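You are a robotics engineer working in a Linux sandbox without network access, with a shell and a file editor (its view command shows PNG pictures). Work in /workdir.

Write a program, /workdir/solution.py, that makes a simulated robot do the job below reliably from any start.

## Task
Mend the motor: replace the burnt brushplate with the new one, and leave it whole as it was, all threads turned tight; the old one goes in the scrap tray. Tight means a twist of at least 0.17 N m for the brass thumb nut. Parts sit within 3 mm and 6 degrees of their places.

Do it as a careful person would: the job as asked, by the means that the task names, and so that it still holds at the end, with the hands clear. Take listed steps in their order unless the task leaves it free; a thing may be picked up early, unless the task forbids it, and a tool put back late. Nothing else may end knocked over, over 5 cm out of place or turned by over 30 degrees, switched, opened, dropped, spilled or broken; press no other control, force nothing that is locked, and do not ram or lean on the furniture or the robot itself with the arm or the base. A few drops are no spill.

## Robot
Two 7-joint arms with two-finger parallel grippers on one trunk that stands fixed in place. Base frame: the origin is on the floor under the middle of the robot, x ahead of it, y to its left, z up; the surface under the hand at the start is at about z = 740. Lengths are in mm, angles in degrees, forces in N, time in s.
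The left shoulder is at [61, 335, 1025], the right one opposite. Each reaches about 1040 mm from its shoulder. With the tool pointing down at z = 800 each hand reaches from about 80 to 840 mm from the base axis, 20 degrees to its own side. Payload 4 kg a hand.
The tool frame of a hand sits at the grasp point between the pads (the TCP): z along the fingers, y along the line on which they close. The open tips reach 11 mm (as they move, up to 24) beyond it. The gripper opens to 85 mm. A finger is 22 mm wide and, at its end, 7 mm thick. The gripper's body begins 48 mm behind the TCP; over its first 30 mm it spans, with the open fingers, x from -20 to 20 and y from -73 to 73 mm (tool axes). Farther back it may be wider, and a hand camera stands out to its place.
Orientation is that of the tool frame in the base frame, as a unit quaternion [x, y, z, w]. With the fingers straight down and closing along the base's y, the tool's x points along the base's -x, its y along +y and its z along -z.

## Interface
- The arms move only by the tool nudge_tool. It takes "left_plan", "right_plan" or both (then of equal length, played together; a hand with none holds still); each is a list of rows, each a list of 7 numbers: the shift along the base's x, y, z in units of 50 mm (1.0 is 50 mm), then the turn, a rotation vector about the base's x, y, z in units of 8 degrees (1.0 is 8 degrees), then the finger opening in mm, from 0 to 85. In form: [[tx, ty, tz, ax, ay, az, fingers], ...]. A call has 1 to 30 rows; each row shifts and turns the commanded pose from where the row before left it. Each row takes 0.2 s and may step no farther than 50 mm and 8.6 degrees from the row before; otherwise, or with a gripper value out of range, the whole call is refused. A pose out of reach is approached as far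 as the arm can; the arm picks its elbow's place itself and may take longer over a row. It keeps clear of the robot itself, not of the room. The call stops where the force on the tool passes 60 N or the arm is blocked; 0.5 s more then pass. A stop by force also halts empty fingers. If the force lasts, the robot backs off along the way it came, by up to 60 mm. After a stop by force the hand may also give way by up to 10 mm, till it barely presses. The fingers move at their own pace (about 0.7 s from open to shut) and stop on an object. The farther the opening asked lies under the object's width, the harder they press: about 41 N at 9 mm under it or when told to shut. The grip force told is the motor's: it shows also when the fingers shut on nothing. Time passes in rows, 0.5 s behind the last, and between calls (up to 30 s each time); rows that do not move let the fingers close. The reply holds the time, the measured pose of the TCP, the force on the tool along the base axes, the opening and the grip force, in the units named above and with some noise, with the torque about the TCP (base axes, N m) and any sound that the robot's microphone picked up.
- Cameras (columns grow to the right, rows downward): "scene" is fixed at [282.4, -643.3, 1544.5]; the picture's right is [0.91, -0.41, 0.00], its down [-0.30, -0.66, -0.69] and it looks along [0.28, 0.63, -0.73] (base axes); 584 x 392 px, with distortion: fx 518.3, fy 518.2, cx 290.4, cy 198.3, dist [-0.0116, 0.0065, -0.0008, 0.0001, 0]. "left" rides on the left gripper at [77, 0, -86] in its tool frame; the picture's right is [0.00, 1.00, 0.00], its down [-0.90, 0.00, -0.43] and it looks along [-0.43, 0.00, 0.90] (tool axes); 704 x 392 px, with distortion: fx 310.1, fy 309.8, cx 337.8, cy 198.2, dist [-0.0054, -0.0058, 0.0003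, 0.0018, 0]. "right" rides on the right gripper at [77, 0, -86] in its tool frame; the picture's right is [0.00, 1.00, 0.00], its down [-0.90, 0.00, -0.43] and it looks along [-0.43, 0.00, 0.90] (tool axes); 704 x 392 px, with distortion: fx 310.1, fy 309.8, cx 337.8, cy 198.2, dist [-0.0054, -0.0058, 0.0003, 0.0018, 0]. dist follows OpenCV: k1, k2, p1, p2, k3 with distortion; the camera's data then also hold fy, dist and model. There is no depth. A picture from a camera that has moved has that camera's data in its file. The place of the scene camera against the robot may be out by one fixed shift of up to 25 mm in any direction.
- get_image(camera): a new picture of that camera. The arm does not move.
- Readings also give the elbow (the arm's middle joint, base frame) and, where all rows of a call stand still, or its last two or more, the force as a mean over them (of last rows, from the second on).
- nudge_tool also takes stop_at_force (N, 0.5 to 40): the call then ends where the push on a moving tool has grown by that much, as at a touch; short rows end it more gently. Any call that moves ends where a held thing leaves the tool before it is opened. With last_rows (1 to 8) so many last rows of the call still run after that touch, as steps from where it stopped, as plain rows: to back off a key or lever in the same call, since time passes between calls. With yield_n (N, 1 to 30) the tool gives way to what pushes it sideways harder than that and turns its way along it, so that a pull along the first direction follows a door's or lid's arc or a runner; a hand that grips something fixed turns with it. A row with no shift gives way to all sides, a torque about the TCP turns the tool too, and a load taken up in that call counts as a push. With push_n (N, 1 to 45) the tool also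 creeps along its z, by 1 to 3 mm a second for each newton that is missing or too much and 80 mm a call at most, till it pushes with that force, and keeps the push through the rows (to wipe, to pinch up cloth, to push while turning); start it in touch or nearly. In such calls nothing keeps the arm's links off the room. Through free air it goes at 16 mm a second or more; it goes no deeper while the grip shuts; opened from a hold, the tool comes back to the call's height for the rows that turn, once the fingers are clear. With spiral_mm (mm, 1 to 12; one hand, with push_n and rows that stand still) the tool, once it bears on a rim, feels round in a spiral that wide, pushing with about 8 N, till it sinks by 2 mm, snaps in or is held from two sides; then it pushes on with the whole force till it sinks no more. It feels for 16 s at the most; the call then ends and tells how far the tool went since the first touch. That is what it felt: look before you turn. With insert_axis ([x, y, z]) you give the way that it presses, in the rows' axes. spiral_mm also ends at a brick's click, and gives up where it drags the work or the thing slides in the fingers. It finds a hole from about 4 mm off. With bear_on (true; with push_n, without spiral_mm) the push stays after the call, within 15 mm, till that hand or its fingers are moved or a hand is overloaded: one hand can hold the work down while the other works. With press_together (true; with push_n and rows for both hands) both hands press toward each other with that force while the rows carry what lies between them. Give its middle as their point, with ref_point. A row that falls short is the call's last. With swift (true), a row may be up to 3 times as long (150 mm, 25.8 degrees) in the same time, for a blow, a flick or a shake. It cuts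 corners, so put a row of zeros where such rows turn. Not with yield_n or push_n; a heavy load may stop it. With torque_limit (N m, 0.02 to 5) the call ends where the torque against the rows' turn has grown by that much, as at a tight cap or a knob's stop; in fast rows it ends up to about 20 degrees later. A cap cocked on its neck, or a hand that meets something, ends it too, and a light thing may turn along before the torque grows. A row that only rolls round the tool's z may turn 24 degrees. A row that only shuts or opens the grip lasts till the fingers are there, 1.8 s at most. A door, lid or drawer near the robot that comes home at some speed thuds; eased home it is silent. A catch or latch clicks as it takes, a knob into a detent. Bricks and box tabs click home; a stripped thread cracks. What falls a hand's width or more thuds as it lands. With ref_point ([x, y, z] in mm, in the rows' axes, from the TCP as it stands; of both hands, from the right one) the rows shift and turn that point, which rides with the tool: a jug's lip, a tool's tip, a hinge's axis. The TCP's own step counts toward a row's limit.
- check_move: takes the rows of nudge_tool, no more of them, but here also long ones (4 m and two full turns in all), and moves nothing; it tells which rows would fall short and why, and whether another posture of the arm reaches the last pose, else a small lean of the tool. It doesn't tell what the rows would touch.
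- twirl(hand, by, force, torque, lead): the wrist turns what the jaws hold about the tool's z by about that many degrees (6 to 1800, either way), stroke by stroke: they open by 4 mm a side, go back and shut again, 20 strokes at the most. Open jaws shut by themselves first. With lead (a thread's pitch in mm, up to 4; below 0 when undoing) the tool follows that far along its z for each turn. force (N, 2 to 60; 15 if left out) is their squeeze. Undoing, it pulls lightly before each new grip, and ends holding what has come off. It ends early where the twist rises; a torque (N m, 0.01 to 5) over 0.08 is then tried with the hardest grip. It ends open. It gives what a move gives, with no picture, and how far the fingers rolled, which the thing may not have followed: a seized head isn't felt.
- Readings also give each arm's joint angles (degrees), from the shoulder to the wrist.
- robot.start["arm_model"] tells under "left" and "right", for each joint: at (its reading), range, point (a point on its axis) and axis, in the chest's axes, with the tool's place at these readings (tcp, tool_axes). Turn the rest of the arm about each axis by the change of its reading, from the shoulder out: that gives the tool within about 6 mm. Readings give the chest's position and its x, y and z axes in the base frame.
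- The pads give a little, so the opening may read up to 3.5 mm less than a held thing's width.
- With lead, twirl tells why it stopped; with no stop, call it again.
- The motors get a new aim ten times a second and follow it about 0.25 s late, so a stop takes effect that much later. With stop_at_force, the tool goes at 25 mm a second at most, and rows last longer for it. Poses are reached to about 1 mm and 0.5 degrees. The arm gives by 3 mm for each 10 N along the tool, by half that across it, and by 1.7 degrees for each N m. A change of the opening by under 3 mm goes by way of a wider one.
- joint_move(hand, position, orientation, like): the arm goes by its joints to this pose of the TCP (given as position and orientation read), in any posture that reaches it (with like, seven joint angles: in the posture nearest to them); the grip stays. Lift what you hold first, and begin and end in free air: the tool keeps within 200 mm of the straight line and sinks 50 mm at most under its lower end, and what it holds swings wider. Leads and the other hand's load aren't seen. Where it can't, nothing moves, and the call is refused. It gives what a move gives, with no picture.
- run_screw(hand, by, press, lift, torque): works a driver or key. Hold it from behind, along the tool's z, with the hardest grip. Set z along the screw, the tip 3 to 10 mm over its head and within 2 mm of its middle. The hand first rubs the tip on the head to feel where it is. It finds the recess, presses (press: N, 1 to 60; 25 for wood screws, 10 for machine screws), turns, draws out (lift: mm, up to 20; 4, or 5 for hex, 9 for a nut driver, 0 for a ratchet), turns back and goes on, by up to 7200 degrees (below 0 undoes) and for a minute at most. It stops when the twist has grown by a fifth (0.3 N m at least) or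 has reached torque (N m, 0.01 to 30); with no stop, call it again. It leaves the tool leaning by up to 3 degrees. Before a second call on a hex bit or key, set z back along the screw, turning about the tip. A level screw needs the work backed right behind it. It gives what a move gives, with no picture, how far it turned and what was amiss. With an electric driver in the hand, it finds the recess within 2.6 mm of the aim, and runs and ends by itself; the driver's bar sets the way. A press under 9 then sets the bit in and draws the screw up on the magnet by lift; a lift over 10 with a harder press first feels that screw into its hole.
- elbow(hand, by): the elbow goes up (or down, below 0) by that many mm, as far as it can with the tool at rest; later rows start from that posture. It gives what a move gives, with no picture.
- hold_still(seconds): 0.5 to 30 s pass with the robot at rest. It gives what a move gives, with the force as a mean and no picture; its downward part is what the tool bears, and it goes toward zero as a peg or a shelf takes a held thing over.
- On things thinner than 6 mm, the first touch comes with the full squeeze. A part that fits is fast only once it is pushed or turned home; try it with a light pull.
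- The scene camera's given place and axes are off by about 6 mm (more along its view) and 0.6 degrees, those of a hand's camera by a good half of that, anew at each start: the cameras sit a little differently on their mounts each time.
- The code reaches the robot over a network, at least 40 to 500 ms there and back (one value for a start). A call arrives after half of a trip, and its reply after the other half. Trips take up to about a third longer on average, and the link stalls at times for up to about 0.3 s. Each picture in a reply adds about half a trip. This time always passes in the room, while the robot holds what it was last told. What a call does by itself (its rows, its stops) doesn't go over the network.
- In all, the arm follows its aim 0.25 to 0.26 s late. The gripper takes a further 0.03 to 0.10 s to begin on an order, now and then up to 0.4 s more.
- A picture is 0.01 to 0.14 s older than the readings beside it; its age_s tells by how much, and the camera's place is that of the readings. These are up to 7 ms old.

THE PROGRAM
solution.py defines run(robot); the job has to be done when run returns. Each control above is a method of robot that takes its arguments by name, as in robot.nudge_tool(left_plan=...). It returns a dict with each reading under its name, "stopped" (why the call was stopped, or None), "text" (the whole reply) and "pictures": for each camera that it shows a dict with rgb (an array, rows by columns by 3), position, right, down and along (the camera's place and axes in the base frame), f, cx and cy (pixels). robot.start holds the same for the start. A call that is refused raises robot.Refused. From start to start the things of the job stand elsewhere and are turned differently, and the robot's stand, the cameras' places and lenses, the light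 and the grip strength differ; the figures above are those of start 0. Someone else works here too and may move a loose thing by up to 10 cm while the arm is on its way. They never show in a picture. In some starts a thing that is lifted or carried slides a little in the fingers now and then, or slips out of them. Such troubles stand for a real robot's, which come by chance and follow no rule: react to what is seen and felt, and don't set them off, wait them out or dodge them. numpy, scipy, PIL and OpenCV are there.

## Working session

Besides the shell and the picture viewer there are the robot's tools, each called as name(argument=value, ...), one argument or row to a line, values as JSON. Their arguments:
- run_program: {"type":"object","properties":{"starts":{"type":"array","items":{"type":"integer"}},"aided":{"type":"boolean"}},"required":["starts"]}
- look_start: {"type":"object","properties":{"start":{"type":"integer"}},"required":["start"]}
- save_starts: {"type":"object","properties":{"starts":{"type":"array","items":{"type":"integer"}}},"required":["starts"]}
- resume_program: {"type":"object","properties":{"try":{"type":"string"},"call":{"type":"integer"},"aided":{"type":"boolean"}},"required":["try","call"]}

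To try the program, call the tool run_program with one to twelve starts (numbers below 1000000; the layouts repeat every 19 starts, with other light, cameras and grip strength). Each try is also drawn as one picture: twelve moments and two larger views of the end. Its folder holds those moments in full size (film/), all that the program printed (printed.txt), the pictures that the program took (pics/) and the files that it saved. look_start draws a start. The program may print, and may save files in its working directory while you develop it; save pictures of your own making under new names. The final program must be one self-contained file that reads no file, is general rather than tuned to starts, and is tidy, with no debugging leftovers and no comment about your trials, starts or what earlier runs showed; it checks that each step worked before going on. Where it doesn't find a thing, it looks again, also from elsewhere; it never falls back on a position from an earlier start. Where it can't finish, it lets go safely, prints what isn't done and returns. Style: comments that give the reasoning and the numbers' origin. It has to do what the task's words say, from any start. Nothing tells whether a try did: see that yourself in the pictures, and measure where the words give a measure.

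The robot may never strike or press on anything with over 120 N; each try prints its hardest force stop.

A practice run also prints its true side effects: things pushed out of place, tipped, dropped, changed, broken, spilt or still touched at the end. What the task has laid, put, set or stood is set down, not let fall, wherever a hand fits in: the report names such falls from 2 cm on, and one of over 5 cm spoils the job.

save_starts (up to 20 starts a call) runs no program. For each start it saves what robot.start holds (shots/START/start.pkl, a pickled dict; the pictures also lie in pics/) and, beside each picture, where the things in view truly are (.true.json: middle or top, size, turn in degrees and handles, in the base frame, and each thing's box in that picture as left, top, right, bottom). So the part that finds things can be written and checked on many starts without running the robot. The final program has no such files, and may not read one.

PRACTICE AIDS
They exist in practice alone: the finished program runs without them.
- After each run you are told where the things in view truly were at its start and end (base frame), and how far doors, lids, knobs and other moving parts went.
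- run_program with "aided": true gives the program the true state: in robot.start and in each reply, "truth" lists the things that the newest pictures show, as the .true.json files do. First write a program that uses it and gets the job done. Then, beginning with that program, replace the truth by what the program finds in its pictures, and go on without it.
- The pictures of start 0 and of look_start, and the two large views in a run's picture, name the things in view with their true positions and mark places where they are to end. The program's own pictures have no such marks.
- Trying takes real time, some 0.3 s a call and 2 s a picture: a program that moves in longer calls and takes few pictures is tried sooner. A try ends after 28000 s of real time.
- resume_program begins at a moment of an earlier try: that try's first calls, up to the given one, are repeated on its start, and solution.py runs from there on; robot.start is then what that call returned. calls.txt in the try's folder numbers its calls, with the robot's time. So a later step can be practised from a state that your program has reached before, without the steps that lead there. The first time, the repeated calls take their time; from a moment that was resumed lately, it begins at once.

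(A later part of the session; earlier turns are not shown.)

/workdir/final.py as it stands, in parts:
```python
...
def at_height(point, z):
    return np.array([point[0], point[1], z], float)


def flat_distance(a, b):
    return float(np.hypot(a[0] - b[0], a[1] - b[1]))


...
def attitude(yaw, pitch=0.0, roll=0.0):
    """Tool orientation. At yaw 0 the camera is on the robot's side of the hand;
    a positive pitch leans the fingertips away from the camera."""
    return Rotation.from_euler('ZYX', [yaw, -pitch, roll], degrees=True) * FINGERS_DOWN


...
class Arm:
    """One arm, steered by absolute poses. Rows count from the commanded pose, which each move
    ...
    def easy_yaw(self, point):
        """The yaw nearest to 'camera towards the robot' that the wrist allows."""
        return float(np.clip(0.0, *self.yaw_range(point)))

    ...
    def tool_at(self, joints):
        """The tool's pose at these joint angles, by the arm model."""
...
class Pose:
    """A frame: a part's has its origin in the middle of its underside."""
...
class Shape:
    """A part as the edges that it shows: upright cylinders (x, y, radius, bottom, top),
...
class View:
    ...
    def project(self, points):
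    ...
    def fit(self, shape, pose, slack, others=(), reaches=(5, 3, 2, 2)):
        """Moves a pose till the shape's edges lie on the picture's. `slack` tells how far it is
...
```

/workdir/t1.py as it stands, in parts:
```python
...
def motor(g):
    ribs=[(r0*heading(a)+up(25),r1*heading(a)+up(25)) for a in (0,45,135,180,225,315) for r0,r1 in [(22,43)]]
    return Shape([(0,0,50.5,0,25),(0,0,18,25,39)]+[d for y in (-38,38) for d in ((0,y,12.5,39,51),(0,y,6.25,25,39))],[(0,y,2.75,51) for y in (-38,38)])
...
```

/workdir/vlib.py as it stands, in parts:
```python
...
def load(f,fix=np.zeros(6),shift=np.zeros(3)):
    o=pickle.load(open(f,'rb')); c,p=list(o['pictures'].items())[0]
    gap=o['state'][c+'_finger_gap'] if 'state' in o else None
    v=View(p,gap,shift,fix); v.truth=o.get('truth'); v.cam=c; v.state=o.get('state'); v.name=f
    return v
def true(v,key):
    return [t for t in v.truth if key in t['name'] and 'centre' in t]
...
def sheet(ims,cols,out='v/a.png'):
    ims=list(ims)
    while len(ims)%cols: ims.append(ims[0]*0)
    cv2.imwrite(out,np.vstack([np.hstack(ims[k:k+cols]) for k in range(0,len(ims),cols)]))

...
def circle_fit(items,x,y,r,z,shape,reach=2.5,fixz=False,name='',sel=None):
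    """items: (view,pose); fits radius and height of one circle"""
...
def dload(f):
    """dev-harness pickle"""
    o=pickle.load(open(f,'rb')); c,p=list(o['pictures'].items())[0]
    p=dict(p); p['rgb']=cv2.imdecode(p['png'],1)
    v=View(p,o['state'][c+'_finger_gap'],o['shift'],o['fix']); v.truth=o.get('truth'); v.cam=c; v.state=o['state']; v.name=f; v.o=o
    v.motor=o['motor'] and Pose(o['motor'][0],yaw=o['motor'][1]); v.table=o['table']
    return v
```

run_program(
  starts=[0,1,3,5,6,8,10,12,13,14,15,16],
  aided=true,
)

```text
start 0: the program ran to its end; ended at 933 s after 404 calls; force stops 0; side effects: mend cap on the floor; mend burnt was dropped, not set down; picture: runs/029_start0/film.png
truly, at the start (base frame, mm): new brushplate middle [519.0, 130.0, 747.0], turned -38.0 degrees; motor end cover middle [635.0, -50.0, 831.0], turned -90.0 degrees; brass thumb nut middle [635.0, -12.0, 850.0], turned -90.0 degrees; brass thumb nut middle [635.0, -88.0, 850.0], turned -90.0 degrees; scrap tray top [656.0, -320.0, 744.0], turned -116.0 degrees
truly, at the end (base frame, mm): new brushplate middle [474.0, -89.0, 763.0], turned -51.0 degrees; insulating disc middle [615.0, 58.0, 745.0], turned 36.0 degrees; brass thumb nut middle [495.0, -80.0, 753.0], turned -81.0 degrees; brass thumb nut middle [546.0, -160.0, 753.0], turned -81.0 degrees; burnt brushplate middle [387.0, -112.0, 747.0], turned -58.0 degrees; scrap tray top [656.0, -320.0, 744.0], turned -116.0 degrees; white loom lead middle [624.0, -526.0, 744.0]; scrap tray middle [656.0, -320.0, 752.0], turned -116.0 degrees; motor leaflet middle [959.0, 1.0, 873.0], turned -95.0 degrees
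REST cover call 111 out 1 [-261.8  301.7 -720.9] 399 tilt 180
hunt: the cover was not found
fetch cover: the cover is not seen where it should be
fetch cover: the cover was not found
fetch cover: the cover is not seen where it should be
LOST cover
REST insulating disc call 202 in 4 [-17.8 107.7   5.1] 109 tilt 180
fetch insulating disc: the fingers met something on the way down to the insulating disc
fetch insulating disc: the fingers shut to 0 mm on the insulating disc
fetch insulating disc: the fingers met something on the way down to the insulating disc
LOST insulating disc
REST burnt brushplate call 266 out 1 [-245.8  -62.3    7.1] 254 tilt 180
fetch burnt brushplate: the burnt brushplate is not seen where it should be
fetch burnt brushplate: the burnt brushplate is not seen where it should be
fetch burnt brushplate: the burnt brushplate is not seen where it should be
LOST burnt brushplate
REST new brushplate call 325 in 3 [-160.8  -39.3   23.1] 166 tilt 150
hunt: the new brushplate was not found
fetch new brushplate: the new brushplate is not seen where it should be
fetch new brushplate: the new brushplate was not found
fetch new brushplate: the new brushplate was not found
LOST new brushplate

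start 1: the program ran to its end; ended at 800 s after 377 calls; force stops 0; side effects: mend burnt was dropped, not set down; picture: runs/029_start1/film.png
truly, at the start (base frame, mm): new brushplate middle [534.0, 190.0, 747.0], turned -143.0 degrees; motor end cover middle [585.0, 0.0, 831.0], turned -90.0 degrees; brass thumb nut middle [585.0, 38.0, 850.0], turned -90.0 degrees; brass thumb nut middle [585.0, -38.0, 850.0], turned -90.0 degrees; scrap tray top [563.0, -226.0, 744.0], turned -90.0 degrees; scrap tray middle [563.0, -226.0, 752.0], turned -90.0 degrees; white loom lead middle [574.0, -476.0, 744.0]; white loom plug middle [719.0, -410.0, 748.0], turned -90.0 degrees; red loom lead middle [620.0, -511.0, 744.0]
truly, at the end (base frame, mm): new brushplate middle [475.0, 22.0, 747.0], turned -33.0 degrees; insulating disc middle [475.0, -68.0, 745.0], turned 115.0 degrees; motor end cover middle [586.0, -150.0, 764.0], turned 27.0 degrees; brass thumb nut middle [445.0, -30.0, 753.0], turned -106.0 degrees; brass thumb nut middle [475.0, 90.0, 753.0], turned -82.0 degrees; burnt brushplate middle [708.0, 13.0, 747.0], turned -82.0 degrees; scrap tray top [562.0, -246.0, 744.0], turned -92.0 degrees; scrap tray middle [562.0, -246.0, 752.0], turned -92.0 degrees; motor leaflet middle [849.0, 10.0, 873.0], turned -90.0 degrees
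REST cover call 109 out 1 [   1.1 -150.2   24.1] 150 tilt 165
hunt: the cover was not found
fetch cover: the cover is not seen where it should be
fetch cover: the cover was not found
fetch cover: the cover was not found
LOST cover
REST insulating disc call 200 out 1 [-110.9  -68.2    5.1] 130 tilt 180
fetch insulating disc: the fingers met something on the way down to the insulating disc
fetch insulating disc: the fingers met something on the way down to the insulating disc
fetch insulating disc: the fingers met something on the way down to the insulating disc
LOST insulating disc
REST burnt brushplate call 260 in 4 [123.1  12.8   7.1] 124 tilt 0
fetch burnt brushplate: the burnt brushplate is not seen where it should be
fetch burnt brushplate: the burnt brushplate is not seen where it should be
fetch burnt brushplate: the burnt brushplate is not seen where it should be
LOST burnt brushplate
REST new brushplate call 313 in 2 [-109.9   21.8    7.1] 112 tilt 180
fetch new brushplate: the new brushplate is not seen where it should be
fetch new brushplate: the new brushplate is not seen where it should be
fetch new brushplate: the new brushplate is not seen where it should be
LOST new brushplate

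start 3: the program ran to its end; ended at 418 s after 185 calls; force stops 0; side effects: none; picture: runs/029_start3/film.png
truly, at the start (base frame, mm): new brushplate middle [430.0, 82.0, 747.0], turned -2.0 degrees; motor end cover middle [585.0, -50.0, 831.0], turned -90.0 degrees; brass thumb nut middle [585.0, -12.0, 850.0], turned -90.0 degrees; brass thumb nut middle [585.0, -88.0, 850.0], turned -90.0 degrees; scrap tray top [513.0, -309.0, 744.0], turned -74.0 degrees; scrap tray middle [513.0, -309.0, 752.0], turned -74.0 degrees; white loom lead middle [574.0, -526.0, 744.0]; white loom plug middle [719.0, -460.0, 748.0], turned -90.0 degrees; red loom lead middle [620.0, -561.0, 744.0]; blue loom lead middle [615.0, -604.0, 744.0]; red loom plug middle [718.0, -617.0, 748.0], turned -180.0 degrees; blue loom plug middle [654.0, -682.0, 748.0], turned -180.0 degrees
truly, at the end (base frame, mm): new brushplate middle [430.0, 82.0, 747.0], turned -2.0 degrees; insulating disc middle [585.0, -50.0, 835.0], turned -90.0 degrees; motor end cover middle [565.0, -50.0, 836.0], turned -89.0 degrees; brass thumb nut middle [445.0, -30.0, 753.0], turned -95.0 degrees; brass thumb nut middle [476.0, -140.0, 753.0], turned -78.0 degrees; burnt brushplate middle [586.0, -50.0, 822.0], turned -90.0 degrees; scrap tray top [513.0, -309.0, 744.0], turned -74.0 degrees; motor leaflet middle [890.0, -139.0, 873.0], turned -101.0 degrees; scrap tray middle [513.0, -309.0, 752.0], turned -74.0 degrees
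REST cover call 112 out 0 [-20.   -0.2  96.1] 20 tilt 28
fetch cover: the cover is not seen where it should be
fetch cover: the cover is not seen where it should be
fetch cover: the cover does not lie still
LOST cover

start 5: the program ran to its end; ended at 580 s after 279 calls; force stops 0; side effects: none; picture: runs/029_start5/film.png
truly, at the start (base frame, mm): new brushplate middle [534.0, 171.0, 747.0], turned -150.0 degrees; motor end cover middle [635.0, -50.0, 831.0], turned -90.0 degrees; brass thumb nut middle [635.0, -12.0, 850.0], turned -90.0 degrees; brass thumb nut middle [635.0, -88.0, 850.0], turned -90.0 degrees; scrap tray top [649.0, -314.0, 744.0], turned -55.0 degrees; scrap tray middle [649.0, -314.0, 752.0], turned -55.0 degrees
truly, at the end (base frame, mm): new brushplate middle [534.0, 171.0, 747.0], turned -150.0 degrees; insulating disc middle [545.0, -51.0, 745.0], turned -81.0 degrees; motor end cover middle [691.0, 333.0, 759.0], turned -15.0 degrees; brass thumb nut middle [525.0, 41.0, 753.0], turned -81.0 degrees; brass thumb nut middle [524.0, -140.0, 753.0], turned -79.0 degrees; burnt brushplate middle [625.0, -55.0, 839.0], turned -76.0 degrees; scrap tray top [649.0, -314.0, 744.0], turned -55.0 degrees; scrap tray middle [649.0, -314.0, 752.0], turned -55.0 degrees; motor leaflet middle [943.0, -142.0, 873.0], turned -99.0 degrees
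REST cover call 112 in 2 [ 56.1 382.8  19. ] 387 tilt 180
fetch cover: the cover is not seen where it should be
fetch cover: the cover is not seen where it should be
fetch cover: the cover is not seen where it should be
LOST cover
REST insulating disc call 166 out 0 [-89.9  -1.2   5. ] 90 tilt 0
fetch insulating disc: there is no room for the hand at the insulating disc
fetch insulating disc: there is no room for the hand at the insulating disc
fetch insulating disc: there is no room for the hand at the insulating disc
LOST insulating disc
REST burnt brushplate call 203 out 0 [-9.9 -5.2 99. ] 11 tilt 22
fetch burnt brushplate: the burnt brushplate is not seen where it should be
fetch burnt brushplate: the burnt brushplate does not lie still
fetch burnt brushplate: the burnt brushplate does not lie still
LOST burnt brushplate

start 6: the program ran to its end; ended at 383 s after 167 calls; force stops 1, the hardest at 68 N; side effects: none; picture: runs/029_start6/film.png
truly, at the start (base frame, mm): new brushplate middle [527.0, 149.0, 747.0], turned -72.0 degrees; motor end cover middle [585.0, 0.0, 831.0], turned -90.0 degrees; brass thumb nut middle [585.0, 38.0, 850.0], turned -90.0 degrees; brass thumb nut middle [585.0, -38.0, 850.0], turned -90.0 degrees; scrap tray top [551.0, -255.0, 744.0], turned -94.0 degrees; scrap tray middle [551.0, -255.0, 752.0], turned -94.0 degrees; white loom lead middle [574.0, -476.0, 744.0]; white loom plug middle [719.0, -410.0, 748.0], turned -90.0 degrees; red loom lead middle [620.0, -511.0, 744.0]; blue loom lead middle [615.0, -554.0, 744.0]
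truly, at the end (base frame, mm): new brushplate middle [527.0, 149.0, 747.0], turned -72.0 degrees; motor end cover middle [565.0, 0.0, 836.0], turned -90.0 degrees; brass thumb nut middle [446.0, 31.0, 753.0], turned -98.0 degrees; brass thumb nut middle [476.0, -89.0, 753.0], turned -83.0 degrees; burnt brushplate middle [586.0, 0.0, 822.0], turned -90.0 degrees; scrap tray top [551.0, -255.0, 744.0], turned -94.0 degrees; scrap tray middle [551.0, -255.0, 752.0], turned -94.0 degrees; motor leaflet middle [829.0, 64.0, 873.0], turned -89.0 degrees
REST cover call 111 in 4 [-20.   -0.2  96.1] 20 tilt 28
fetch cover: right arm stopped in row 5 (right hand): the force on the tool passed its limit at 68 N (the readings are from after the stop)
fetch cover: the cover is not seen where it should be
fetch cover: the cover is not seen where it should be
LOST cover

start 8: the program ran to its end; ended at 669 s after 346 calls; force stops 0; side effects: none; picture: runs/029_start8/film.png
truly, at the start (base frame, mm): new brushplate middle [537.0, 55.0, 747.0], turned 58.0 degrees; motor end cover middle [685.0, -50.0, 831.0], turned -90.0 degrees; brass thumb nut middle [685.0, -12.0, 850.0], turned -90.0 degrees; brass thumb nut middle [685.0, -88.0, 850.0], turned -90.0 degrees; scrap tray top [664.0, -315.0, 744.0], turned -106.0 degrees; scrap tray middle [664.0, -315.0, 752.0], turned -106.0 degrees
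truly, at the end (base frame, mm): new brushplate middle [800.0, -53.0, 751.0], turned 73.0 degrees; insulating disc middle [607.0, -112.0, 745.0], turned 2.0 degrees; motor end cover middle [573.0, -188.0, 763.0], turned 10.0 degrees; brass thumb nut middle [532.0, -65.0, 751.0], turned -67.0 degrees; brass thumb nut middle [573.0, -141.0, 753.0], turned -110.0 degrees; burnt brushplate middle [436.0, -240.0, 747.0], turned -40.0 degrees; scrap tray top [667.0, -336.0, 744.0], turned -99.0 degrees; motor leaflet middle [947.0, -3.0, 873.0], turned -85.0 degrees; scrap tray middle [667.0, -336.0, 752.0], turned -99.0 degrees
REST cover call 111 in 2 [-109.9 -137.4   22.9] 176 tilt 166
fetch cover: the cover is not seen where it should be
fetch cover: the cover is not seen where it should be
fetch cover: the cover is not seen where it should be
LOST cover
REST insulating disc call 165 out 1 [-79.9 -63.4   4.9] 102 tilt 180
fetch insulating disc: the fingers met something on the way down to the insulating disc
fetch insulating disc: the fingers met something on the way down to the insulating disc
fetch insulating disc: the fingers met something on the way down to the insulating disc
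LOST insulating disc
REST burnt brushplate call 217 in 1 [  17.1 -150.4    6.9] 151 tilt 0
REST burnt brushplate call 233 out 0 [-93.9  20.6   6.9] 96 tilt 0
REST burnt brushplate call 251 in 1 [-93.9  48.6  13.9] 106 tilt 9
REST new brushplate call 296 in 4 [115.1  -3.4  10.9] 115 tilt 4
fetch new brushplate: the pictures of the left camera disagree
fetch new brushplate: the pictures of the left camera disagree
fetch new brushplate: the pictures of the left camera disagree
LOST new brushplate

start 10: the program ran to its end; ended at 381 s after 160 calls; force stops 1, the hardest at 73 N; side effects: none; picture: runs/029_start10/film.png
truly, at the start (base frame, mm): new brushplate middle [616.0, 258.0, 747.0], turned 59.0 degrees; motor end cover middle [535.0, 100.0, 831.0], turned -90.0 degrees; brass thumb nut middle [535.0, 138.0, 850.0], turned -90.0 degrees; brass thumb nut middle [535.0, 62.0, 850.0], turned -90.0 degrees; scrap tray top [589.0, -69.0, 744.0], turned -86.0 degrees
truly, at the end (base frame, mm): new brushplate middle [616.0, 258.0, 747.0], turned 59.0 degrees; insulating disc middle [536.0, 100.0, 835.0], turned -90.0 degrees; motor end cover middle [515.0, 100.0, 837.0], turned -93.0 degrees; brass thumb nut middle [425.0, 190.0, 753.0], turned -68.0 degrees; brass thumb nut middle [427.0, 9.0, 753.0], turned -9.0 degrees; burnt brushplate middle [536.0, 101.0, 822.0], turned -90.0 degrees; scrap tray top [589.0, -69.0, 744.0], turned -86.0 degrees; scrap tray middle [589.0, -69.0, 752.0], turned -86.0 degrees; motor leaflet middle [844.0, 95.0, 873.0], turned -98.0 degrees; white loom lead middle [523.0, -376.0, 744.0]; red loom lead middle [570.0, -412.0, 744.0]; blue loom lead middle [564.0, -454.0, 744.0]; blue loom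 plug middle [604.0, -532.0, 748.0], turned 180.0 degrees; red loom plug middle [668.0, -467.0, 748.0], turned 180.0 degrees; white loom plug middle [669.0, -310.0, 748.0], turned -90.0 degrees
REST cover call 121 in 4 [-19.8  -0.1  97.1] 20 tilt 28
fetch cover: the cover is not seen where it should be
fetch cover: left arm stopped in row 4 (left hand): the force on the tool passed its limit at 73 N (the readings are from after the stop)
fetch cover: left arm stopped in row 3 (left hand): the held thing left the tool
LOST cover

start 12: the program ran to its end; ended at 696 s after 366 calls; force stops 0; side effects: mend burnt was dropped, not set down; picture: runs/029_start12/film.png
truly, at the start (base frame, mm): new brushplate middle [541.0, 184.0, 747.0], turned -58.0 degrees; motor end cover middle [585.0, -50.0, 831.0], turned -90.0 degrees; brass thumb nut middle [585.0, -12.0, 850.0], turned -90.0 degrees; brass thumb nut middle [585.0, -88.0, 850.0], turned -90.0 degrees; scrap tray top [499.0, -209.0, 744.0], turned -98.0 degrees; scrap tray middle [499.0, -209.0, 752.0], turned -98.0 degrees; white loom lead middle [574.0, -526.0, 744.0]
truly, at the end (base frame, mm): new brushplate middle [436.0, 20.0, 747.0], turned -102.0 degrees; insulating disc middle [503.0, -78.0, 745.0], turned -60.0 degrees; motor end cover middle [399.0, -72.0, 762.0], turned 113.0 degrees; brass thumb nut middle [414.0, -32.0, 752.0], turned -108.0 degrees; brass thumb nut middle [470.0, 62.0, 752.0], turned -149.0 degrees; burnt brushplate middle [474.0, -222.0, 759.0], turned 14.0 degrees; scrap tray top [489.0, -252.0, 744.0], turned -102.0 degrees; scrap tray middle [489.0, -252.0, 752.0], turned -102.0 degrees
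REST cover call 110 in 2 [-168.9  -18.2   22.1] 170 tilt 170
fetch cover: the cover is not seen where it should be
fetch cover: the cover is not seen where it should be
fetch cover: the cover is not seen where it should be
LOST cover
REST insulating disc call 167 in 3 [-81.9 -27.2   5.1] 86 tilt 0
fetch insulating disc: there is no room for the hand at the insulating disc
fetch insulating disc: there is no room for the hand at the insulating disc
fetch insulating disc: there is no room for the hand at the insulating disc
LOST insulating disc
REST burnt brushplate call 203 in 1 [-93.9  39.8   8.1] 102 tilt 1
fetch burnt brushplate: there is no room for the hand at the burnt brushplate
REST burnt brushplate call 227 out 1 [-110.9 -172.2   19.1] 205 tilt 165
fetch burnt brushplate: the burnt brushplate is not seen where it should be
fetch burnt brushplate: the burnt brushplate is not seen where it should be
fetch burnt brushplate: the burnt brushplate is not seen where it should be
LOST burnt brushplate
REST new brushplate call 290 in 1 [-34.9 -92.2  11.1] 99 tilt 5
REST new brushplate call 318 in 3 [-151.9   64.8   13.1] 165 tilt 170
fetch new brushplate: the fingers shut to 0 mm on the new brushplate
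fetch new brushplate: the new brushplate is not seen where it should be
fetch new brushplate: the new brushplate is not seen where it should be
LOST new brushplate

start 13: the program ran to its end; ended at 1081 s after 501 calls; force stops 0; side effects: mend burnt was dropped, not set down; picture: runs/029_start13/film.png
truly, at the start (base frame, mm): new brushplate middle [425.0, 50.0, 747.0], turned -16.0 degrees; motor end cover middle [585.0, 0.0, 831.0], turned -90.0 degrees; brass thumb nut middle [585.0, 38.0, 850.0], turned -90.0 degrees; brass thumb nut middle [585.0, -38.0, 850.0], turned -90.0 degrees; scrap tray top [635.0, -210.0, 744.0], turned -67.0 degrees; scrap tray middle [635.0, -210.0, 752.0], turned -67.0 degrees
truly, at the end (base frame, mm): new brushplate middle [485.0, -153.0, 747.0], turned -43.0 degrees; insulating disc middle [289.0, -125.0, 745.0], turned 115.0 degrees; motor end cover middle [514.0, -34.0, 792.0], turned -74.0 degrees; brass thumb nut middle [524.0, 131.0, 753.0], turned -98.0 degrees; brass thumb nut middle [475.0, -91.0, 753.0], turned -79.0 degrees; burnt brushplate middle [316.0, -77.0, 748.0], turned -70.0 degrees; scrap tray top [640.0, -215.0, 744.0], turned -65.0 degrees; scrap tray middle [640.0, -215.0, 752.0], turned -65.0 degrees; white loom plug middle [719.0, -410.0, 748.0], turned -90.0 degrees
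REST cover call 110 in 2 [-73.7 -41.1  52.1] 84 tilt 54
fetch cover: the cover is not seen where it should be
fetch cover: the cover is not seen where it should be
fetch cover: the cover is not seen where it should be
LOST cover
REST insulating disc call 171 in 3 [-34.7  -6.1  98.1] 35 tilt 6
fetch insulating disc: the fingers met something on the way down to the insulating disc
REST insulating disc call 203 out 0 [-76.7  73.9   8.1] 107 tilt 6
REST insulating disc call 227 in 4 [ 0.3  0.9 95.1] 1 tilt 0
REST burnt brushplate call 271 in 1 [-267.7  -71.1    8.1] 277 tilt 179
hunt: the burnt brushplate was not found
fetch burnt brushplate: the burnt brushplate is not seen where it should be
fetch burnt brushplate: the burnt brushplate is not seen where it should be
fetch burnt brushplate: the burnt brushplate was not found
LOST burnt brushplate
REST new brushplate call 376 in 3 [-73.7  66.9  11.1] 100 tilt 5
fetch new brushplate: the fingers met something on the way down to the new brushplate
REST new brushplate call 419 in 2 [-277.7  -16.1   18.1] 278 tilt 14
REST new brushplate call 454 in 3 [ -99.7 -153.1    7.1] 183 tilt 180
fetch new brushplate: the new brushplate is not seen where it should be
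fetch new brushplate: the new brushplate is not seen where it should be
fetch new brushplate: the new brushplate is not seen where it should be
LOST new brushplate

start 14: the program ran to its end; ended at 871 s after 460 calls; force stops 0; side effects: mend burnt on the floor; mend burnt was dropped, not set down; picture: runs/029_start14/film.png
truly, at the start (base frame, mm): new brushplate middle [441.0, 114.0, 747.0], turned 163.0 degrees; motor end cover middle [535.0, -50.0, 831.0], turned -90.0 degrees; brass thumb nut middle [535.0, -12.0, 850.0], turned -90.0 degrees; brass thumb nut middle [535.0, -88.0, 850.0], turned -90.0 degrees; scrap tray top [608.0, -300.0, 744.0], turned -86.0 degrees; scrap tray middle [608.0, -300.0, 752.0], turned -86.0 degrees; white loom plug middle [669.0, -460.0, 748.0], turned -90.0 degrees; white loom lead middle [524.0, -526.0, 744.0]; motor leaflet middle [757.0, 49.0, 873.0], turned -89.0 degrees; red loom lead middle [570.0, -561.0, 744.0]
truly, at the end (base frame, mm): new brushplate middle [419.0, -106.0, 755.0], turned 94.0 degrees; insulating disc middle [435.0, -18.0, 745.0], turned -11.0 degrees; motor end cover middle [452.0, -221.0, 759.0], turned -8.0 degrees; brass thumb nut middle [392.0, -20.0, 753.0], turned -101.0 degrees; brass thumb nut middle [424.0, -140.0, 753.0], turned -78.0 degrees; scrap tray top [608.0, -300.0, 744.0], turned -86.0 degrees; scrap tray middle [608.0, -300.0, 752.0], turned -86.0 degrees; motor leaflet middle [757.0, 49.0, 873.0], turned -89.0 degrees
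REST cover call 111 out 1 [ -82.9 -171.2   19.1] 190 tilt 180
fetch cover: the cover is not seen where it should be
fetch cover: the cover is not seen where it should be
fetch cover: the cover is not seen where it should be
LOST cover
REST insulating disc call 189 in 1 [-94.9 -49.2   5.1] 107 tilt 0
REST insulating disc call 208 in 2 [-215.9   -2.2    5.1] 216 tilt 0
REST insulating disc call 230 out 1 [-97.9  31.8   5.1] 103 tilt 180
fetch insulating disc: there is no room for the hand at the insulating disc
fetch insulating disc: there is no room for the hand at the insulating disc
fetch insulating disc: there is no room for the hand at the insulating disc
LOST insulating disc
REST burnt brushplate call 287 in 1 [-91.9  50.8  21.1] 105 tilt 18
fetch burnt brushplate: the fingers met something on the way down to the burnt brushplate
REST burnt brushplate call 334 in 2 [   1.1 -236.2 -732.9] 236 tilt 180
fetch burnt brushplate: the burnt brushplate is not seen where it should be
fetch burnt brushplate: the burnt brushplate is not seen where it should be
fetch burnt brushplate: the burnt brushplate is not seen where it should be
LOST burnt brushplate
REST new brushplate call 393 in 3 [-115.9  -56.2   15.1] 129 tilt 164
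hunt: the new brushplate was not found
fetch new brushplate: the new brushplate is not seen where it should be
fetch new brushplate: the new brushplate is not seen where it should be
fetch new brushplate: the new brushplate is not seen where it should be
LOST new brushplate

start 15: the program ran to its end; ended at 397 s after 189 calls; force stops 0; side effects: none; picture: runs/029_start15/film.png
truly, at the start (base frame, mm): new brushplate middle [425.0, 198.0, 747.0], turned 116.0 degrees; motor end cover middle [535.0, 50.0, 831.0], turned -90.0 degrees; brass thumb nut middle [535.0, 88.0, 850.0], turned -90.0 degrees; brass thumb nut middle [535.0, 12.0, 850.0], turned -90.0 degrees; scrap tray top [683.0, -179.0, 744.0], turned -84.0 degrees; motor leaflet middle [745.0, 138.0, 873.0], turned -94.0 degrees
truly, at the end (base frame, mm): new brushplate middle [425.0, 198.0, 747.0], turned 116.0 degrees; motor end cover middle [515.0, 50.0, 837.0], turned -85.0 degrees; brass thumb nut middle [395.0, 81.0, 753.0], turned -96.0 degrees; brass thumb nut middle [425.0, -40.0, 753.0], turned -96.0 degrees; burnt brushplate middle [536.0, 50.0, 822.0], turned -90.0 degrees; scrap tray top [683.0, -179.0, 744.0], turned -84.0 degrees; motor leaflet middle [745.0, 138.0, 873.0], turned -94.0 degrees; scrap tray middle [683.0, -179.0, 752.0], turned -84.0 degrees
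REST cover call 112 out 0 [-19.8  -0.   97.1] 20 tilt 28
fetch cover: the cover does not lie still
fetch cover: the cover is not seen where it should be
fetch cover: the cover does not lie still
LOST cover

start 16: the program ran to its end; ended at 837 s after 419 calls; force stops 0; side effects: mend burnt was dropped, not set down; picture: runs/029_start16/film.png
truly, at the start (base frame, mm): new brushplate middle [541.0, 167.0, 747.0], turned -116.0 degrees; motor end cover middle [685.0, -50.0, 831.0], turned -90.0 degrees; brass thumb nut middle [685.0, -12.0, 850.0], turned -90.0 degrees; brass thumb nut middle [685.0, -88.0, 850.0], turned -90.0 degrees; scrap tray top [658.0, -313.0, 744.0], turned -107.0 degrees
truly, at the end (base frame, mm): new brushplate middle [542.0, 168.0, 747.0], turned -116.0 degrees; insulating disc middle [523.0, 30.0, 745.0], turned 5.0 degrees; motor end cover middle [534.0, 165.0, 761.0], turned -140.0 degrees; brass thumb nut middle [572.0, 41.0, 752.0], turned -161.0 degrees; brass thumb nut middle [576.0, -139.0, 753.0], turned -83.0 degrees; burnt brushplate middle [474.0, -41.0, 747.0], turned -107.0 degrees; scrap tray top [658.0, -313.0, 744.0], turned -107.0 degrees; scrap tray middle [658.0, -313.0, 752.0], turned -107.0 degrees; white loom lead middle [674.0, -526.0, 744.0]; white loom plug middle [819.0, -460.0, 748.0], turned -90.0 degrees; red loom lead middle [720.0, -561.0, 744.0]; blue loom lead middle [715.0, -604.0, 744.0]; red loom plug middle [818.0, -617.0, 748.0], turned -180.0 degrees; blue loom plug middle [754.0, -682.0, 748.0], turned -180.0 degrees
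REST cover call 110 in 2 [-151.   214.6   21.1] 262 tilt 2
fetch cover: the cover is not seen where it should be
fetch cover: the cover is not seen where it should be
fetch cover: right arm stopped in row 5 (right hand): the arm was blocked
LOST cover
free: right arm stopped in row 3 (right hand): the held thing left the tool
REST insulating disc call 175 in 3 [-97.   50.6   5.1] 109 tilt 0
REST insulating disc call 193 out 0 [-241.    63.6    5.1] 249 tilt 0
REST insulating disc call 219 in 4 [-163.    78.6    5.1] 181 tilt 180
fetch insulating disc: the fingers met something on the way down to the insulating disc
fetch insulating disc: the fingers met something on the way down to the insulating disc
fetch insulating disc: the fingers met something on the way down to the insulating disc
LOST insulating disc
REST burnt brushplate call 299 in 1 [-104.   -24.4    7.1] 107 tilt 0
REST burnt brushplate call 317 out 1 [-211.     8.6    7.1] 211 tilt 180
fetch burnt brushplate: the burnt brushplate is not seen where it should be
fetch burnt brushplate: the burnt brushplate is not seen where it should be
fetch burnt brushplate: the burnt brushplate is not seen where it should be
LOST burnt brushplate
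fetch new brushplate: the new brushplate is not seen where it should be
fetch new brushplate: the new brushplate was not found
fetch new brushplate: the new brushplate was not found
LOST new brushplate
```

```bash
cd /workdir && cat > t37.py <<'EOF'
from vlib import *
import glob
v=dload(sorted(glob.glob('runs/029_start3/p*.pkl'))[-1])
for t in v.truth: print(t)
EOF
python3 t37.py; ls runs/029_start3 | head -50; cat runs/029_*/printed.txt | grep REST | awk '{print $2,$3}' | sort | uniq -c | head
```

```text
{'name': 'new brushplate', 'centre': [430.0, 82.0, 747.0], 'size': [87.0, 87.0, 15.0], 'yaw': -2.0, 'tilt': 0, 'foot_top_z': [740.0, 755.0]}
{'name': 'insulating disc', 'centre': [585.0, -50.0, 835.0], 'size': [62.0, 62.0, 10.0], 'yaw': -90.0, 'tilt': 0, 'foot_top_z': [830.0, 840.0]}
{'name': 'motor end cover', 'centre': [565.0, -50.0, 836.0], 'size': [101.0, 101.0, 39.0], 'yaw': -89.0, 'tilt': 28, 'foot_top_z': [795.0, 878.0]}
{'name': 'brass thumb nut', 'centre': [445.0, -30.0, 753.0], 'size': [25.0, 25.0, 26.0], 'yaw': -95.0, 'tilt': 0, 'foot_top_z': [740.0, 766.0]}
{'name': 'brass thumb nut', 'centre': [476.0, -140.0, 753.0], 'size': [25.0, 25.0, 26.0], 'yaw': -78.0, 'tilt': 0, 'foot_top_z': [740.0, 766.0]}
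{'name': 'burnt brushplate', 'centre': [586.0, -50.0, 822.0], 'size': [87.0, 87.0, 15.0], 'yaw': -90.0, 'tilt': 0, 'foot_top_z': [815.0, 830.0]}
{'name': 'scrap tray', 'top': [513.0, -309.0, 744.0], 'size': [134.0, 134.0], 'yaw': -74.0}
{'name': 'motor leaflet', 'centre': [890.0, -139.0, 873.0], 'size': [420.0, 193.0, 265.0], 'yaw': -101.0, 'tilt': 0, 'foot_top_z': [740.0, 1005.0]}
{'name': 'scrap tray', 'centre': [513.0, -309.0, 752.0], 'size': [140.0, 140.0, 25.0], 'yaw': -74.0, 'tilt': 0, 'foot_top_z': [740.0, 765.0]}
calls.txt
film
film.png
log.txt
p004_find_motor.pkl
p006_measure_motor.pkl
p008_measure_motor.pkl
p010_measure_motor.pkl
p012_measure_motor.pkl
p014_measure_motor.pkl
p050_measure_hold.pkl
p058_confirm.pkl
p091_measure_hold.pkl
p099_confirm.pkl
p103_confirm.pkl
p114_pictures.pkl
p116_pictures.pkl
p118_pictures.pkl
p120_pictures.pkl
p122_lookouts.pkl
p126_confirm.pkl
p129_confirm.pkl
p131_confirm.pkl
p134_confirm.pkl
p137_confirm.pkl
p139_confirm.pkl
p142_confirm.pkl
p145_confirm.pkl
p147_confirm.pkl
p150_lookouts.pkl
p153_confirm.pkl
p156_confirm.pkl
p158_confirm.pkl
p161_lookouts.pkl
p164_confirm.pkl
p167_confirm.pkl
p170_confirm.pkl
p173_confirm.pkl
p176_confirm.pkl
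p179_confirm.pkl
p182_confirm.pkl
p185_confirm.pkl
pics
printed.txt
solution.py
     13 burnt brushplate
     12 cover call
     14 insulating disc
      9 new brushplate
```

```bash
cd /workdir && cat > t38.py <<'EOF'
from vlib import *
import glob
rows=[]
for f in sorted(glob.glob('runs/02[89]_*/p*.pkl')):
    o=pickle.load(open(f,'rb'))
    if not o['motor'] or not any(k in f for k in ('pictures','lookouts','confirm')): continue
    c=list(o['pictures'])[0]
    if o['state'][c+'_finger_gap']<80: continue
    v=dload(f)
    if not o['fix'].any(): continue
    for key in ('cover','disc','burnt','new'):
        for t in true(v,key):
            ce=np.array(t['centre'],float); px=v.project(ce)
            if ce[2]<700 or not (20<px[0]<684 and 20<px[1]<372): continue
            seat={'cover':831,'disc':835,'burnt':822,'new':822}[key]
            if flat_distance(ce,v.motor.origin)<4 and abs(ce[2]-seat)<2 and t['tilt']<3: continue
            rows.append(dict(f=f,key=key,c=ce,tilt=t['tilt'],yaw=t['yaw'],d=np.linalg.norm(v.eye-ce),off=flat_distance(ce,v.state[c+'_position']),m=flat_distance(ce,v.motor.origin)))
# thin out: at most 5 distinct views a resting pose
keep=[];seen={}
for r in rows:
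    k=(r['f'].split('/')[1],r['key'],tuple(np.round(r['c']/4)),round(r['tilt']/4))
    l=seen.setdefault(k,[])
    sig=(round(r['d']/15),round(r['off']/15),r['f'].split('_')[-1])
    if sig in l or len(l)>=6: continue
    l.append(sig); keep.append(r)
pickle.dump(keep,open('fallen.pkl','wb'))
print(len(rows),len(keep),len(seen))
for key in ('cover','disc','burnt','new'):
    k=[r for r in keep if r['key']==key]
    print(key,len(k),'plain',sum(r['tilt']<3 for r in k),'tilted',sum(3<=r['tilt']<90 for r in k),'flipped',sum(r['tilt']>=90 for r in k))
EOF
python3 t38.py
```

```text
2617 589 123
cover 136 plain 35 tilted 48 flipped 53
disc 147 plain 50 tilted 10 flipped 87
burnt 121 plain 55 tilted 30 flipped 36
new 185 plain 119 tilted 33 flipped 33
```

```bash
cd /workdir && cat > t39.py <<'EOF'
from vlib import *
rows=pickle.load(open('fallen.pkl','rb'))
key=sys.argv[1]; lo,hi=float(sys.argv[2]),float(sys.argv[3])
sel=[r for r in rows if r['key'] in key and lo<=r['tilt']<=hi and r['d']<float(sys.argv[4])]
seen=set();ims=[]
for r in sel:
    k=(r['f'].split('/')[1],r['key'],tuple(np.round(r['c']/4)))
    if k in seen: continue
    seen.add(k)
    v=dload(r['f']); px=v.project(r['c']); s=r['d']/140
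    im=cv2.resize(np.ascontiguousarray(v.picture['rgb'][...,::-1]),None,fx=s,fy=s,interpolation=cv2.INTER_CUBIC)
    im=cv2.getRectSubPix(im,(320,320),tuple(map(float,px*s))); cv2.putText(im,f"{r['f'][5:21]} t{r['tilt']} d{r['d']:.0f}",(4,14),0,.45,(0,255,255),1); ims.append(im)
sheet(ims[:20],5)
EOF
python3 t39.py cover 3 180 300
```

```text
(no output)
```

View /workdir/v/a.png

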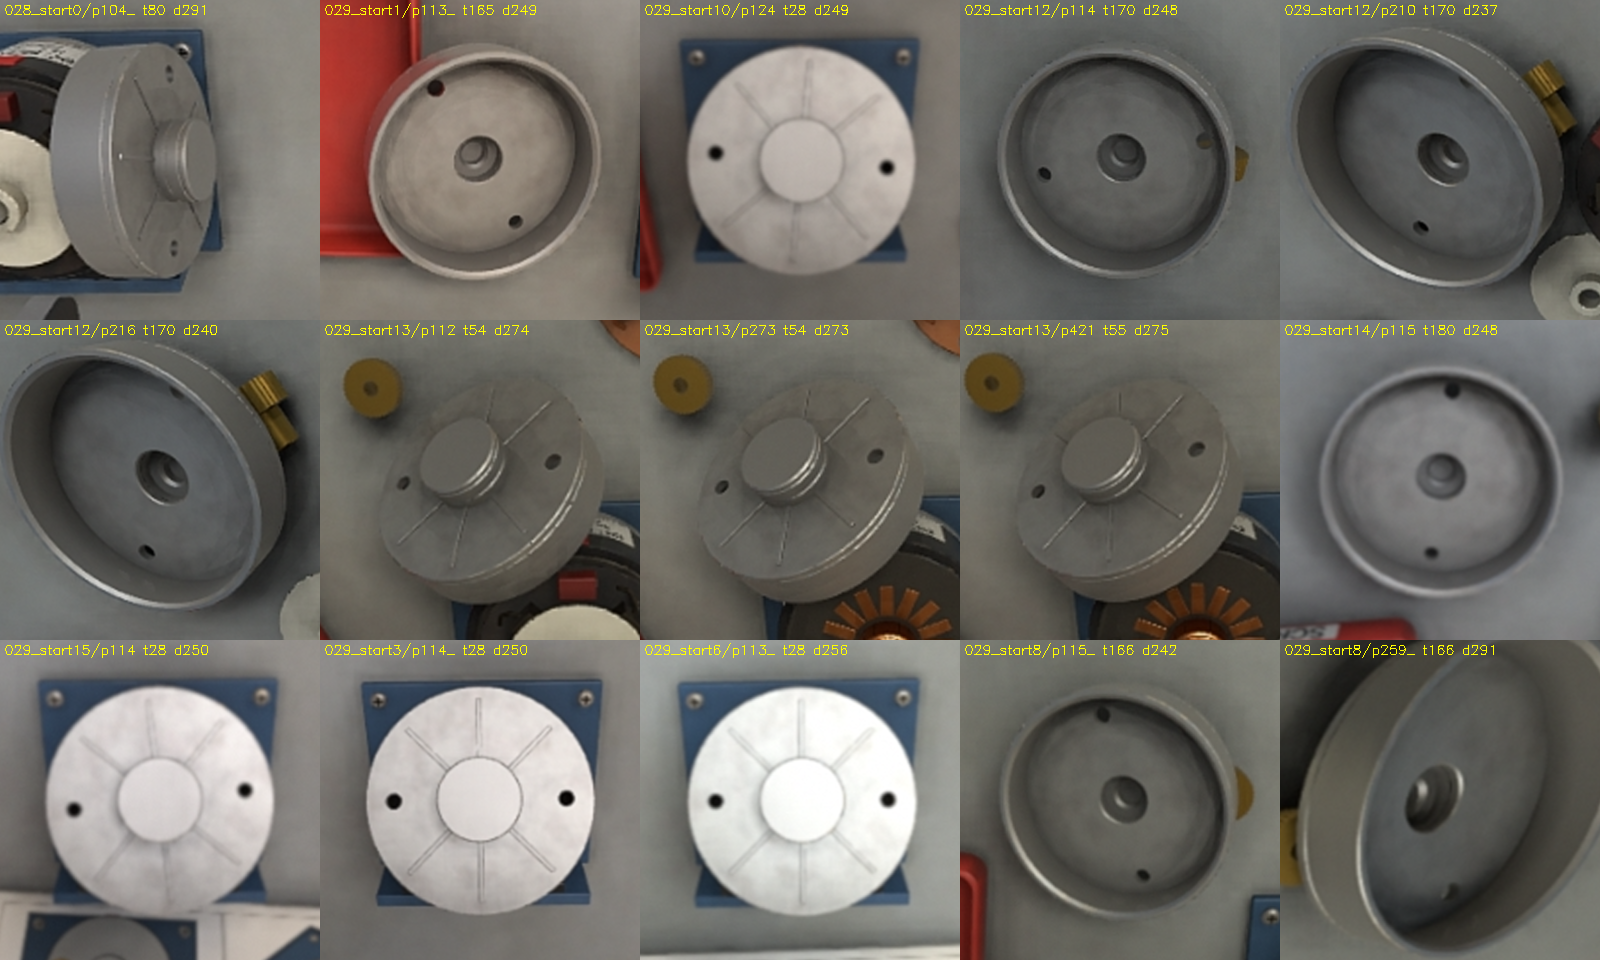

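```bash
cd /workdir && cat > t40.py <<'EOF'
from vlib import *
class R: pass
r=R(); r.start=pickle.load(open('shots/0/start.pkl','rb'))
np.set_printoptions(precision=0)
for name in ('left','right'):
    a=Arm(r,name); s=a.side
    for spin in (-45,0,45):
        j=np.array(a.POSTURE,float)
        way=[(np.array([380,400*s,1070.]),np.array([a.easy_yaw(np.array([380,400*s,1070.])),0,0])),(np.array([450,20*s,1070.]),np.array([0,spin,-90.*s]))]
        out=[]
        for k in np.linspace(0,1,21):
            p=way[0][0]+k*(way[1][0]-way[0][0]); an=way[0][1]+k*(way[1][1]-way[0][1]); j0=j.copy()
            def f(q):
                t=a.tool_at(q); return np.r_[(t.origin-p),(t.turn*attitude(*an).inv()).as_rotvec(degrees=True)*3,(q-j0)*0.02]
            j=least_squares(f,j).x; out.append(j)
        print(name,spin,*[out[i] for i in (0,5,10,15,20)])
# wall of the cover
rows=pickle.load(open('fallen.pkl','rb'))
back=Shape([(0,0,17.7,0,13.9),(0,0,50.45,13.9,38.6)])
items=[]
for r in rows:
    if r['key']=='cover' and r['tilt']>179 and r['d']<260:
        v=dload(r['f']); p,sup=v.fit(back,Pose(at_height(r['c'],v.table)),[2,2,0,0,0,0]); items.append((v,p)); print(r['f'],round(r['d']),round(sup,2))
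np.set_printoptions(precision=2)
nohide=Shape([(0,0,1,0,1)])
for r0,z0,nm in ((50.4,38.6,'outer'),(47,38.6,'inner'),(10.5,17,'bore'),(47,17,'floor')): circle_fit(items,0,0,r0,z0,nohide,name=nm,reach=2)
items=[]
back=Shape([(0,0,9.9,0,8.6),(0,0,31,8.6,10)])
for r in rows:
    if r['key']=='disc' and r['tilt']>179 and r['d']<200:
        v=dload(r['f']); p,sup=v.fit(back,Pose(at_height(r['c'],v.table)),[2,2,0,0,0,0]); items.append((v,p))
for r0,z0,nm in ((31,10,'outer'),(5,10,'hole')): circle_fit(items,0,0,r0,z0,nohide,name=nm,reach=3)
EOF
python3 t40.py; python3 t39.py burnt,new 3 180 270
```

```text
left -45 [-14.   3.  -1.  99.   0.  78. 175.] [-18.  11.  -2.  96. -22.  86. 184.] [-19.  20.  -5.  98. -41.  89. 187.] [-18.  29. -10. 107. -61.  85. 191.] [-12.  40. -17. 117. -86.  80. 200.]
left 0 [-14.   3.  -1.  99.   0.  78. 175.] [-17.   3.  -1. 103. -23.  76. 189.] [-19.   8.  -2. 111. -46.  75. 206.] [-18.  21.  -8. 117. -68.  75. 226.] [-12.  40. -17. 117. -86.  79. 245.]
left 45 [-14.   3.  -1.  99.   0.  78. 175.] [-15.  -4.   2. 112. -26.  65. 196.] [-14.  -1.   5. 125. -58.  62. 232.] [-13.  16.  -0. 130. -83.  72. 270.] [ -7.  39.  -9. 117. -88.  84. 290.]
right -45 [-14.   3.  -1.  99.   0.  78. 175.] [-17.  11.  -2.  96. -22.  86. 184.] [-19.  20.  -5.  98. -41.  89. 187.] [-17.  29. -10. 107. -61.  85. 191.] [-12.  40. -17. 117. -87.  80. 200.]
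right 0 [-14.   3.  -1.  99.   0.  78. 175.] [-17.   3.  -1. 104. -23.  76. 189.] [-19.   8.  -2. 111. -46.  75. 206.] [-18.  21.  -8. 117. -68.  75. 226.] [-12.  40. -17. 117. -86.  80. 245.]
right 45 [-14.   3.  -1.  99.   0.  78. 175.] [-15.  -4.   2. 112. -26.  65. 195.] [-14.  -1.   5. 125. -58.  62. 232.] [-13.  16.   0. 130. -83.  72. 270.] [ -7.  39.  -9. 117. -88.  84. 291.]
runs/029_start14/p115_pictures.pkl 248 0.72
outer r 50.46 z 37.41 med|res| 0.18 clear 0.93 n 120
inner r 47.37 z 35.80 med|res| 0.20 clear 1.00 n 120
bore r 11.07 z 16.72 med|res| 0.21 clear 1.00 n 120
floor r 47.75 z 13.76 med|res| 0.42 clear 0.92 n 120
outer r 30.99 z 9.73 med|res| 0.12 clear 1.00 n 1037
hole r 5.57 z 9.29 med|res| 0.15 clear 1.00 n 1080
```

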